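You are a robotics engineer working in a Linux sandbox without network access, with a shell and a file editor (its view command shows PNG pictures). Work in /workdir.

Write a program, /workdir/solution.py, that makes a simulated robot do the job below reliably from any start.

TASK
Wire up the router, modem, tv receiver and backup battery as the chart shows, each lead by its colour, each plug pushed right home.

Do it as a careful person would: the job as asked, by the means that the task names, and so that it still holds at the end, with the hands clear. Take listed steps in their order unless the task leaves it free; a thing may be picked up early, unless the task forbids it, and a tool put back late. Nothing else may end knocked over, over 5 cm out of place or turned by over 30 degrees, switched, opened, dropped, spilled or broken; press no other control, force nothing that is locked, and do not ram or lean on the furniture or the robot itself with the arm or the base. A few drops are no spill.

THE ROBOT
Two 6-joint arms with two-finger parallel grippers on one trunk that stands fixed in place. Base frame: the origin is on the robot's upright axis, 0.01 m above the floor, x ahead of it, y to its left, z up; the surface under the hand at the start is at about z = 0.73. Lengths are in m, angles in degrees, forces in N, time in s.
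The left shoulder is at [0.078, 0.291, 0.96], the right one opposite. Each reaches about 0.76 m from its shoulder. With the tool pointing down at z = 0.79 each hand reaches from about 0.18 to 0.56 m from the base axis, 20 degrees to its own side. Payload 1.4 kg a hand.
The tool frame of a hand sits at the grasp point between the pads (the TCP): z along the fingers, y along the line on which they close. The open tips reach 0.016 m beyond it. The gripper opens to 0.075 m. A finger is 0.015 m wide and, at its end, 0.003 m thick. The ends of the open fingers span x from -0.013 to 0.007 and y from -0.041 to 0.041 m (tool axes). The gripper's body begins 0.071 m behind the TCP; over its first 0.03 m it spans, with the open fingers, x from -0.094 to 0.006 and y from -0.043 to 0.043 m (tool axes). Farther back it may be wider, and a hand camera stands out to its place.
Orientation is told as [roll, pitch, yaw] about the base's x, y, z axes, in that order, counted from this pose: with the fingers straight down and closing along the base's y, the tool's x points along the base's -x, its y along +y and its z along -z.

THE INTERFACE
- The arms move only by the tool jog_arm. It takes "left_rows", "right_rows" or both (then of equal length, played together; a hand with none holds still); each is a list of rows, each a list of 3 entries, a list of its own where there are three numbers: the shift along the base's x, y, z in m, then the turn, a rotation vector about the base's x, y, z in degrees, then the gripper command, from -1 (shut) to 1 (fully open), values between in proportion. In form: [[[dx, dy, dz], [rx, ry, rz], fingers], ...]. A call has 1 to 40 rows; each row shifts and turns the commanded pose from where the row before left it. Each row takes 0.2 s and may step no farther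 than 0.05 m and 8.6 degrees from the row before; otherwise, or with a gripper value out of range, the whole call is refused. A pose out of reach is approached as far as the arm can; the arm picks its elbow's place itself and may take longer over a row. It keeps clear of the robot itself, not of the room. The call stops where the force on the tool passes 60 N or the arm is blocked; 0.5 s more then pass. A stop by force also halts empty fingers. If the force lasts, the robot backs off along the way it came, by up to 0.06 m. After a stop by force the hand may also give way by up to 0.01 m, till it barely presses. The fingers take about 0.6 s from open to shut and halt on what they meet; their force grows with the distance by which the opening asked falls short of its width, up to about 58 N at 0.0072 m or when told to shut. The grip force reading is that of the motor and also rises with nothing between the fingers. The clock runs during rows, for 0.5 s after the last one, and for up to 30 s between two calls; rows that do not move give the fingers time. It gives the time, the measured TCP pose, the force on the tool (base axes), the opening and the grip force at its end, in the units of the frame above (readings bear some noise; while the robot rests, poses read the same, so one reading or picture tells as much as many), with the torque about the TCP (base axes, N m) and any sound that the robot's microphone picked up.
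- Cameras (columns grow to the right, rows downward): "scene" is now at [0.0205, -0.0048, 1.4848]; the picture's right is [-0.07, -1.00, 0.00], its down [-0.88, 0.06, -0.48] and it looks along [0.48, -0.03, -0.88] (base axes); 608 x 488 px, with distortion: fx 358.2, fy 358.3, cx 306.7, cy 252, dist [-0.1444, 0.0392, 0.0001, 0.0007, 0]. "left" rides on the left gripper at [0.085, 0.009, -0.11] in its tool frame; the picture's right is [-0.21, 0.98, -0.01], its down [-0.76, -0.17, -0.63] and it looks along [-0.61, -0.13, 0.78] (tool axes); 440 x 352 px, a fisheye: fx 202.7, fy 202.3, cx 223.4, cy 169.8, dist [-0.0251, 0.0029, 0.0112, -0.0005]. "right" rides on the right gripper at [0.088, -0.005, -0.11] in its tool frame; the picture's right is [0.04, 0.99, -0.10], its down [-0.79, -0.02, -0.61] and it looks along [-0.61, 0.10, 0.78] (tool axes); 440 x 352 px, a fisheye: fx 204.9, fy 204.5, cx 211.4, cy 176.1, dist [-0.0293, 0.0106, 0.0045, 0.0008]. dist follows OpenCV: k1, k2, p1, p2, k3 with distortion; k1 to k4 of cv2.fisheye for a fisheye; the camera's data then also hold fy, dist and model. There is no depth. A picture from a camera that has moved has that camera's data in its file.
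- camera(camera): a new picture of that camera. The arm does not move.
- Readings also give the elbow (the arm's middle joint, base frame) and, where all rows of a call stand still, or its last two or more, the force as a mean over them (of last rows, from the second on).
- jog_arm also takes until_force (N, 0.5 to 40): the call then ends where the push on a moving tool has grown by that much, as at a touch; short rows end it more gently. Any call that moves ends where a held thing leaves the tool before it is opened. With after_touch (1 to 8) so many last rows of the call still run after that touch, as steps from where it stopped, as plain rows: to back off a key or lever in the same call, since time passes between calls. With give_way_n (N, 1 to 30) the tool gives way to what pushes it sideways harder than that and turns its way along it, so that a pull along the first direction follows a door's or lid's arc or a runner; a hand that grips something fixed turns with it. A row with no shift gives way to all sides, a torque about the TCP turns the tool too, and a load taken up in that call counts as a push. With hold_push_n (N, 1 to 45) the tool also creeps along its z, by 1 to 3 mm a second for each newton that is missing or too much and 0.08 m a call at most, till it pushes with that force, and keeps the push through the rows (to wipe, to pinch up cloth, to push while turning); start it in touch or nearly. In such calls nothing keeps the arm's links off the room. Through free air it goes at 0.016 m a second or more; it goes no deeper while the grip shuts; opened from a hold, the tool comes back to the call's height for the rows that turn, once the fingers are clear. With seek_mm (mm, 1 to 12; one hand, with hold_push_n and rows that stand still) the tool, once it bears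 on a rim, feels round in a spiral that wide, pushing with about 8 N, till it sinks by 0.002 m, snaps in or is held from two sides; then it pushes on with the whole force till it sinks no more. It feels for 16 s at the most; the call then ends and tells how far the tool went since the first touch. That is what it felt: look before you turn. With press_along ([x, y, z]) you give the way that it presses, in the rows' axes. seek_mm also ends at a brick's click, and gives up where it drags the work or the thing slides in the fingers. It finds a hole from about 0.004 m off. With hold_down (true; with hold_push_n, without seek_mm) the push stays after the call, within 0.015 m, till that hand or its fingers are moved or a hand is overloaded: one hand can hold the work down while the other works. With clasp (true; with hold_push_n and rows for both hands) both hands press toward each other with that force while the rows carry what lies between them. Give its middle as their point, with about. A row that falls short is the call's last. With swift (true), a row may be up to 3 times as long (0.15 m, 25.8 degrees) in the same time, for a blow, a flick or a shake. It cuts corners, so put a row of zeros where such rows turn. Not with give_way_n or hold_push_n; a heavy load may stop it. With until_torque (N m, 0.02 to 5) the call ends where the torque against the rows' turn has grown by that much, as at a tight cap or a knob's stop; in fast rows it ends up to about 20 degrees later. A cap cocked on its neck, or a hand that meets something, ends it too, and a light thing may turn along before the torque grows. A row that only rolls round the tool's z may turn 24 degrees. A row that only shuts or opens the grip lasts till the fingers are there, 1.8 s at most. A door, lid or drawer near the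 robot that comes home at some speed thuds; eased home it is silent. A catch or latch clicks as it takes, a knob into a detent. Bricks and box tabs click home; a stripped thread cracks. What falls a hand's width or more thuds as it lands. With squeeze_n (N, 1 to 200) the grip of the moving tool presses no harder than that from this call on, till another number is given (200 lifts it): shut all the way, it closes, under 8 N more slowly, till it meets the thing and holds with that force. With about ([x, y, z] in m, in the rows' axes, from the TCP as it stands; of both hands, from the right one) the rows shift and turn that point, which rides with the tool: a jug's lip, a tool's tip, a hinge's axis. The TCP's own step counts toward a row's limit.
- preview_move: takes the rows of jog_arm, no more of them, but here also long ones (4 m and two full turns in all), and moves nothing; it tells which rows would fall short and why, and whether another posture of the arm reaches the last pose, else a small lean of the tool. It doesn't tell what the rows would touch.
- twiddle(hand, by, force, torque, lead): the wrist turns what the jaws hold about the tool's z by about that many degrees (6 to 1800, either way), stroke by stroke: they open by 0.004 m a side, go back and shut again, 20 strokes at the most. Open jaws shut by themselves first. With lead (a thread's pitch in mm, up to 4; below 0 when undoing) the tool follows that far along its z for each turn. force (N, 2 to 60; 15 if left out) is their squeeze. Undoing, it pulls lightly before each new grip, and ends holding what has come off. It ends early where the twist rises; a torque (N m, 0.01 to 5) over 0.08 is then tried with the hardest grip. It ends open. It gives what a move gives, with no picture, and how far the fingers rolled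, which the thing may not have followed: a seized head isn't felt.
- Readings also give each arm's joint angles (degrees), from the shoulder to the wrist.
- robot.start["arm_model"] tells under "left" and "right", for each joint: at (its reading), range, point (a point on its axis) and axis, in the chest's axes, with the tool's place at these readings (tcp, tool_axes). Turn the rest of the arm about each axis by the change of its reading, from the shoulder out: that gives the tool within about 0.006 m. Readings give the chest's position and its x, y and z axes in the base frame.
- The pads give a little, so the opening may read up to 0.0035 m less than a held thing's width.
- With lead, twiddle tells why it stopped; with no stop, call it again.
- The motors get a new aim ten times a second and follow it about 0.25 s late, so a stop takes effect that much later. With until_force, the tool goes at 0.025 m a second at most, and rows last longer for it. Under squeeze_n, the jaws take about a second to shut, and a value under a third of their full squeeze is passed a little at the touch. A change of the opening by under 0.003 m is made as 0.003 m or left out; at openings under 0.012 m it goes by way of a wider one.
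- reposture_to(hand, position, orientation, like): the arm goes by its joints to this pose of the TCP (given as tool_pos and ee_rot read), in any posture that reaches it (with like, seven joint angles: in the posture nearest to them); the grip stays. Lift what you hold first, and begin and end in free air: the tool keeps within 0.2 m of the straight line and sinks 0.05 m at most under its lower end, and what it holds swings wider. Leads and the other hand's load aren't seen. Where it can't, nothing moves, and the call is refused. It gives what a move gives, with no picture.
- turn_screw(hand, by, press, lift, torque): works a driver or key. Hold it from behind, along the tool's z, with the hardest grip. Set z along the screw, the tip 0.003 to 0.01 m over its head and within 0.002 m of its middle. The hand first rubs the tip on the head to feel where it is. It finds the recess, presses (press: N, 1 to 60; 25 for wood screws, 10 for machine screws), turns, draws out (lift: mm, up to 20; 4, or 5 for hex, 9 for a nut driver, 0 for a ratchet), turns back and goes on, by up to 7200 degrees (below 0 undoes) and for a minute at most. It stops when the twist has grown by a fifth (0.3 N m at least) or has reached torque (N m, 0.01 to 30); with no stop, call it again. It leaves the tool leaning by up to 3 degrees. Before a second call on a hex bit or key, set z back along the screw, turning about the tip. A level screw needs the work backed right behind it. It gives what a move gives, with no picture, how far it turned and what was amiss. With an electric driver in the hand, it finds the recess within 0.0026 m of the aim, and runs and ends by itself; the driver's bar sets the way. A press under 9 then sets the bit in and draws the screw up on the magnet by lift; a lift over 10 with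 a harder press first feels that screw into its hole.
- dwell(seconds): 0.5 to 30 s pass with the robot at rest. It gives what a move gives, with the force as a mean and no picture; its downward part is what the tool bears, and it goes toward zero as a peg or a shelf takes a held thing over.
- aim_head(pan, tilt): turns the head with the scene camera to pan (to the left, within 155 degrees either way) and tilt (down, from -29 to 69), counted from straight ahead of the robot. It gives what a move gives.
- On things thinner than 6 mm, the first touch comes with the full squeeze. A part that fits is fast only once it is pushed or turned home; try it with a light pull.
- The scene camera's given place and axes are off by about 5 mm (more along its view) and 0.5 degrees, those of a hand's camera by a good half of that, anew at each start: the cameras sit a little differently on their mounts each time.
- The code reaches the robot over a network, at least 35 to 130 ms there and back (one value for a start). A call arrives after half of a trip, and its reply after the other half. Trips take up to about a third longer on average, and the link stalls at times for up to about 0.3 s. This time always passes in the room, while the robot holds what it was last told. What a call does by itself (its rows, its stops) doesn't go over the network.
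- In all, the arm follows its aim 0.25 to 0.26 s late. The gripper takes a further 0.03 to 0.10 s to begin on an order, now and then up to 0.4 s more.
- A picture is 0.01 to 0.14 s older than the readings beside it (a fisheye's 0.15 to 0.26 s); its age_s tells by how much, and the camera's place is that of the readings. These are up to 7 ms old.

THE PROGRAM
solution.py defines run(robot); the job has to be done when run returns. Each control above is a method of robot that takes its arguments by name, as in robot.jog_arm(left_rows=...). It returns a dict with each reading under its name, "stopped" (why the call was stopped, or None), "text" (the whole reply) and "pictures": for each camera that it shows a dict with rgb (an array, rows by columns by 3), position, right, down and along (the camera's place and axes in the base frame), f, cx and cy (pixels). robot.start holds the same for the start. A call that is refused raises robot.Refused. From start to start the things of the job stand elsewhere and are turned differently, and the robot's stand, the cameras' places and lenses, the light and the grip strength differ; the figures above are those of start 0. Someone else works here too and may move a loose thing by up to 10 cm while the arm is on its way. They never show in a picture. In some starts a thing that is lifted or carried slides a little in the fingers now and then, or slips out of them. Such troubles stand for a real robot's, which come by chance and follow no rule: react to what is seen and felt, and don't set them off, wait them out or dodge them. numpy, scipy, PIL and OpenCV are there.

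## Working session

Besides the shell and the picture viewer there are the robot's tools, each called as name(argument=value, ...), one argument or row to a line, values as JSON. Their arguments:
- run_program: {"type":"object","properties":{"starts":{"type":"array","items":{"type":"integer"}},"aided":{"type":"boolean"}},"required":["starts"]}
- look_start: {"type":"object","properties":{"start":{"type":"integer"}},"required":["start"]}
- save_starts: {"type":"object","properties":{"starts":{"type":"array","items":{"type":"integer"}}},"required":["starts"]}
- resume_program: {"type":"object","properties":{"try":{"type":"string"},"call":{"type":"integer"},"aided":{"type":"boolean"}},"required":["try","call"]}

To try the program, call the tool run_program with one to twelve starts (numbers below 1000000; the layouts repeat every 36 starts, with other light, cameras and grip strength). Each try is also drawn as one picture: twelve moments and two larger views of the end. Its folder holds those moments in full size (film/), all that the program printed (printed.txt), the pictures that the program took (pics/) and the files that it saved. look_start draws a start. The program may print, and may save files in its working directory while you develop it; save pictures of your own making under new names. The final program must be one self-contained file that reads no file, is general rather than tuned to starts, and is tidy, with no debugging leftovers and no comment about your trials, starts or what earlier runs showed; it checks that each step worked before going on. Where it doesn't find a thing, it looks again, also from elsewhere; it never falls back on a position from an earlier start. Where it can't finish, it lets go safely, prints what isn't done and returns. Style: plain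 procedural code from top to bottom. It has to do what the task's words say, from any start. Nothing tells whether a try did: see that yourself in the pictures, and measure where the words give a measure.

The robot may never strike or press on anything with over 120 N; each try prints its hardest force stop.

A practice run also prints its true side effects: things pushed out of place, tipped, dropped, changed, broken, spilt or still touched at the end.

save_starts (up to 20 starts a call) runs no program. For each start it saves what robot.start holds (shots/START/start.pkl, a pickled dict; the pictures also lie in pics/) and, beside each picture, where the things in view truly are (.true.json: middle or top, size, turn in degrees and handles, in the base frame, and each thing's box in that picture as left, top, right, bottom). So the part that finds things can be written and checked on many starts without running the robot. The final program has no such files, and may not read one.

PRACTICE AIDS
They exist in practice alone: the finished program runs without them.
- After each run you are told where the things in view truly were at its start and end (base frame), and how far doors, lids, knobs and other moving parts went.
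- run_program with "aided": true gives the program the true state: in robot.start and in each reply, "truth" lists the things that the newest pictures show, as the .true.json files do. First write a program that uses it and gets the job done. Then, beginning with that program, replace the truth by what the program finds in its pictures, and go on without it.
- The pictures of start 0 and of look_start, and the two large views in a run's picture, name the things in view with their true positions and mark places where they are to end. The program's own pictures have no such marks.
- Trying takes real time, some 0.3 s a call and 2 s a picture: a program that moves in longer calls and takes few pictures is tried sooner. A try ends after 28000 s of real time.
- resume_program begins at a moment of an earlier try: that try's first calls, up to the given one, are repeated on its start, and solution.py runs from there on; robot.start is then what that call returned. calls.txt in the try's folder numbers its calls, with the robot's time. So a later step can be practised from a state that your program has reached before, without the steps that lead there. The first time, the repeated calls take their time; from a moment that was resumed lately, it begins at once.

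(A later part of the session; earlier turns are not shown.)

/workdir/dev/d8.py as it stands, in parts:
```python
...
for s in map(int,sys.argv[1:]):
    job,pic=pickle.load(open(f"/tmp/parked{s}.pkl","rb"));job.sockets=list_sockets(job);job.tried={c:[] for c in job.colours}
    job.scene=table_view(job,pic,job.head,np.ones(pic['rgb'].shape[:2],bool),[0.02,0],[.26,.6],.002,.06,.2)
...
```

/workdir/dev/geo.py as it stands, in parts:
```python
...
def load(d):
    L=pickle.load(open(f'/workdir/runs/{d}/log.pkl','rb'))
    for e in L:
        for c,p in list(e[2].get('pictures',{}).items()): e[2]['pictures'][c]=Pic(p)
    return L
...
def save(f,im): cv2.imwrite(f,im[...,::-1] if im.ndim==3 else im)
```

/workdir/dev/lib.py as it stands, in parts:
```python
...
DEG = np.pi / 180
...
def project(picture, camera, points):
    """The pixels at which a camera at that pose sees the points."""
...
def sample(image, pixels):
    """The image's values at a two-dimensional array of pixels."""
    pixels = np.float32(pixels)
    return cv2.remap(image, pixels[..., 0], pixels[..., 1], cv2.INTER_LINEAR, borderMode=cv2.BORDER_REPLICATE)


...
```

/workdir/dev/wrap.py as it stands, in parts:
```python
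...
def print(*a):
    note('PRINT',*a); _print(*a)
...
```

View /tmp/m.png

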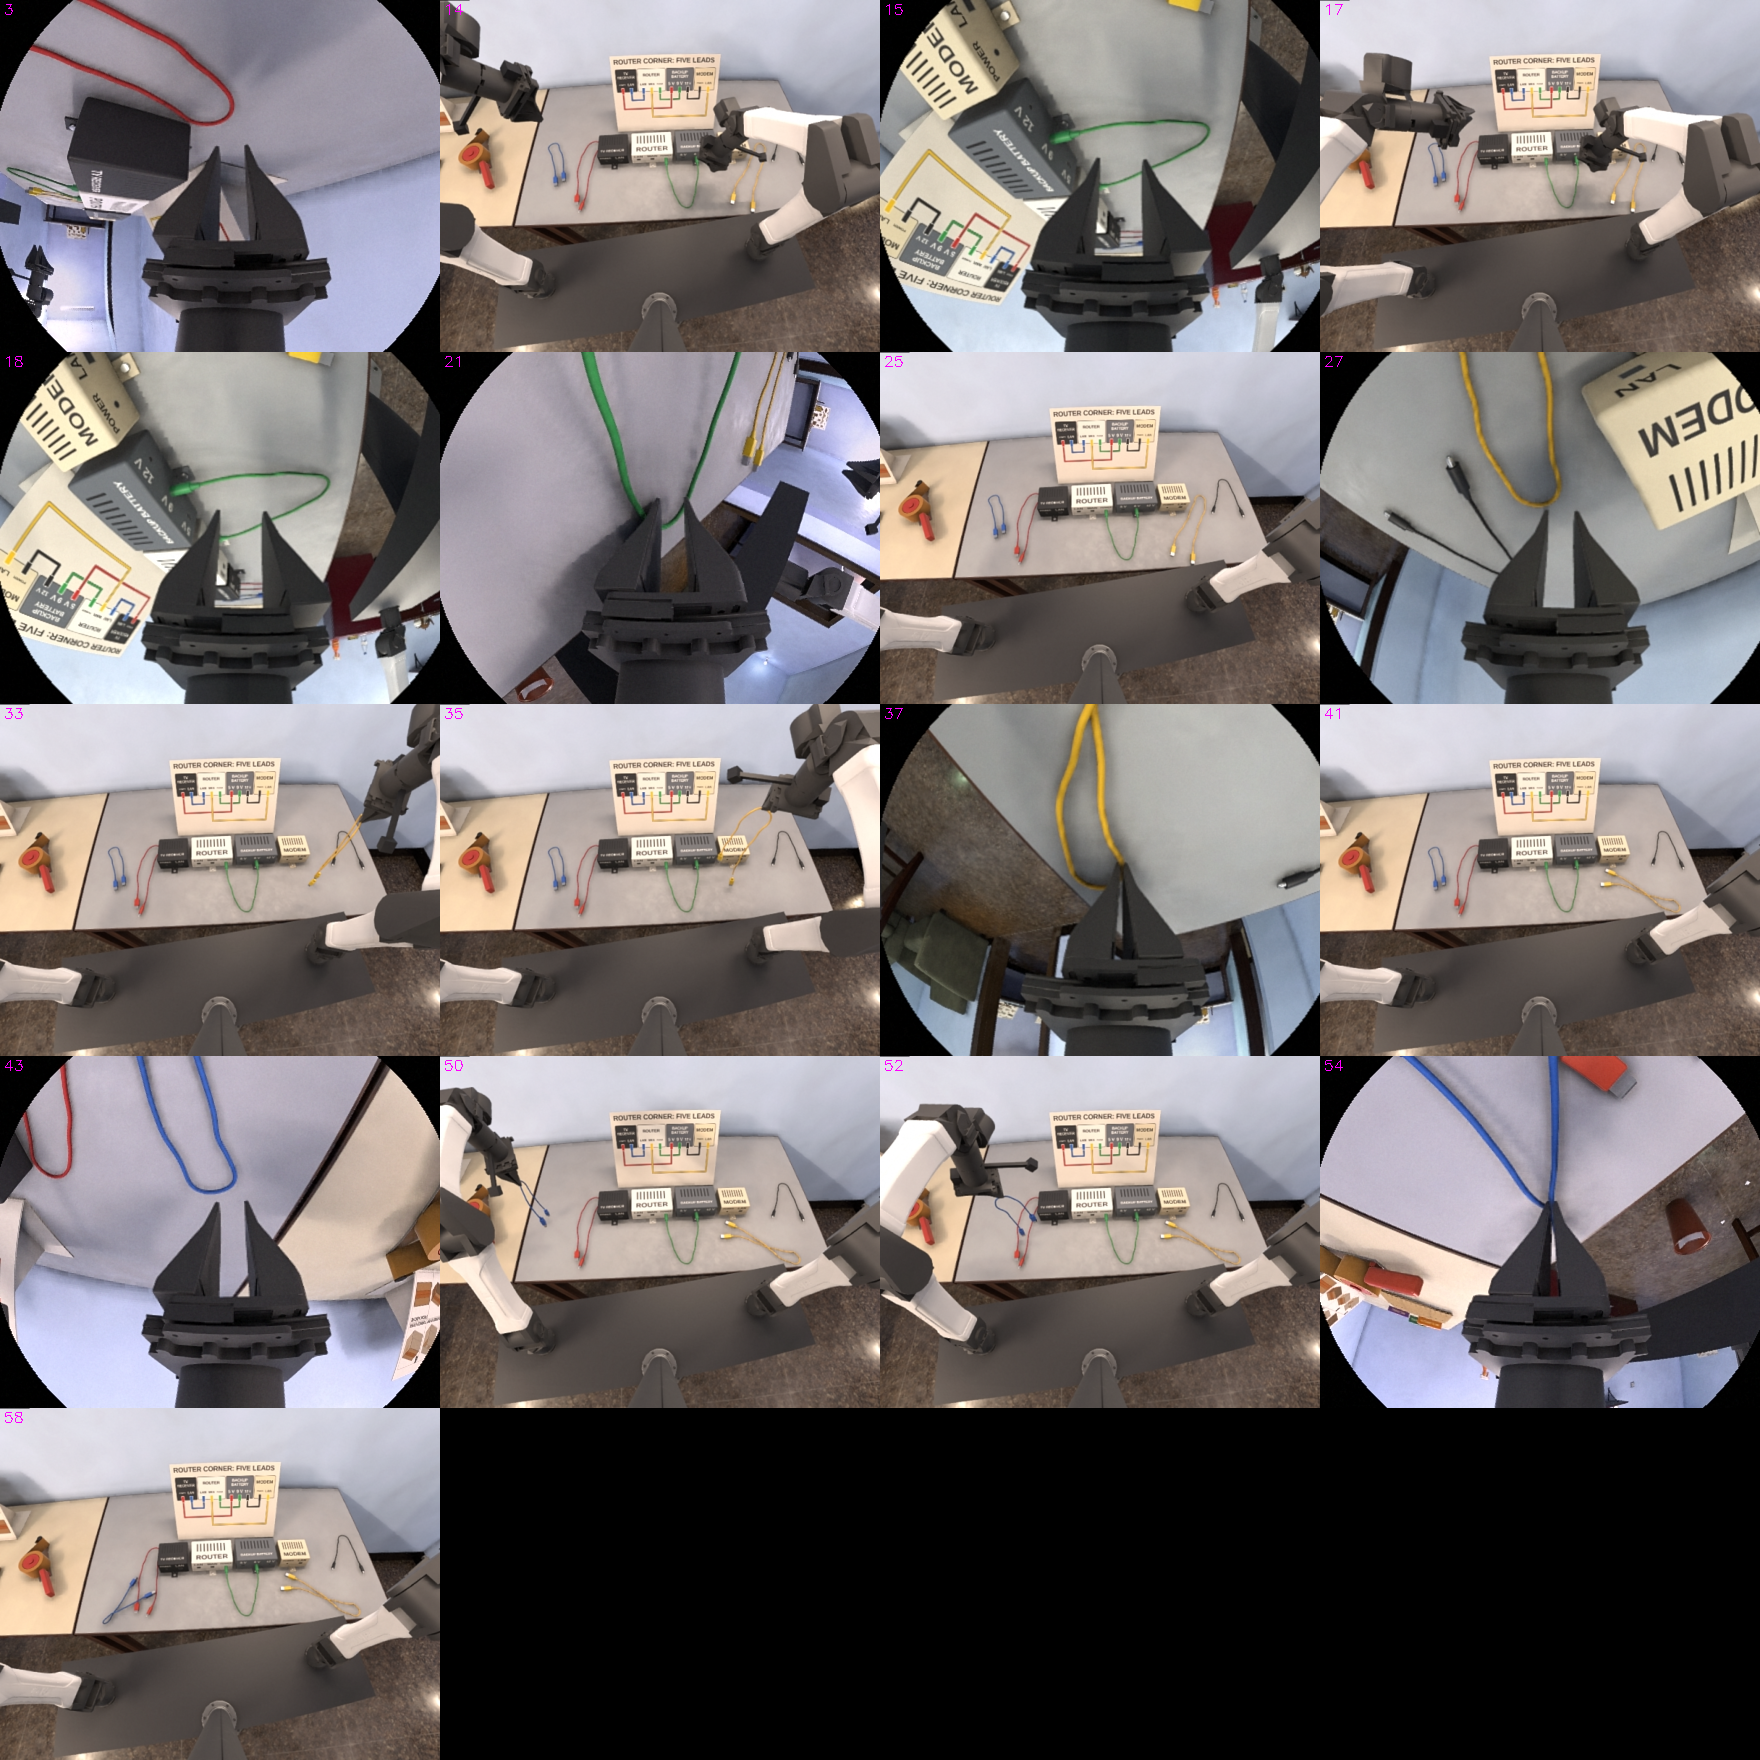

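```bash
cd /workdir/dev; export OMP_NUM_THREADS=1; cat > l2.py <<'EOF'
from lib import *
from geo import *
ims=[]
for s in list(range(12)):
    job,pic=pickle.load(open(f"/tmp/parked{s}.pkl","rb"));c=.002
    g=np.stack(np.meshgrid(np.arange(.28,-.25,-c),np.arange(.61,-.61,-c),[.006],indexing='ij'),-1)[:,:,0]
    im=sample(pic['rgb'],project(pic,job.head,g));im=np.uint8(np.clip(im*(150/np.median(im)),0,255));cv2.putText(im,f"{s} {job.row[0,3]:.2f} {job.row[1,3]:.2f} {np.arctan2(job.row[1,0],job.row[0,0])/DEG:.0f}",(220,258),0,.5,(255,0,255));ims.append(np.pad(im,((1,1),(1,1),(0,0))))
save('/tmp/m.png',np.vstack([np.hstack(ims[i:i+3]) for i in range(0,len(ims),3)]));print(vars(job).keys())
EOF
python3 l2.py; cat d8.py
```

```text
dict_keys(['errors', 'reach', 'row', 'head', 'size', 'colours', 'chart', 'sockets'])
from lib import *
from geo import *
import time,sys
for s in map(int,sys.argv[1:]):
    job,pic=pickle.load(open(f"/tmp/parked{s}.pkl","rb"));job.sockets=list_sockets(job);job.tried={c:[] for c in job.colours}
    job.scene=table_view(job,pic,job.head,np.ones(pic['rgb'].shape[:2],bool),[0.02,0],[.26,.6],.002,.06,.2)
    print(s,' '.join("".join(h[0] for h in s.hands) for s in job.sockets),next_lead(job))
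    for c in sorted(set(job.colours)):
        t=time.time();p=next_end(job,c);g=choose_grip(job,p);l=g and not g.final and plan_laying(job,p,g)
        print(' ',c,(p.place[:2]/MM).round().astype(int).tolist(),round(p.heading/DEG),'lr'[p.socket.side<0],g and g.hand[0]+(' FINAL' if g.final else ' turned %.0f tilt %.0f back %.0f c%.1f'%(g.turned/DEG,g.tilt/DEG,g.back/MM,g.cost)),l and '-> c%.1f %s %.0f'%(l[0],(l[1][:2]/MM).round().astype(int).tolist(),(l[2]-g.turned)/DEG) or '')
```

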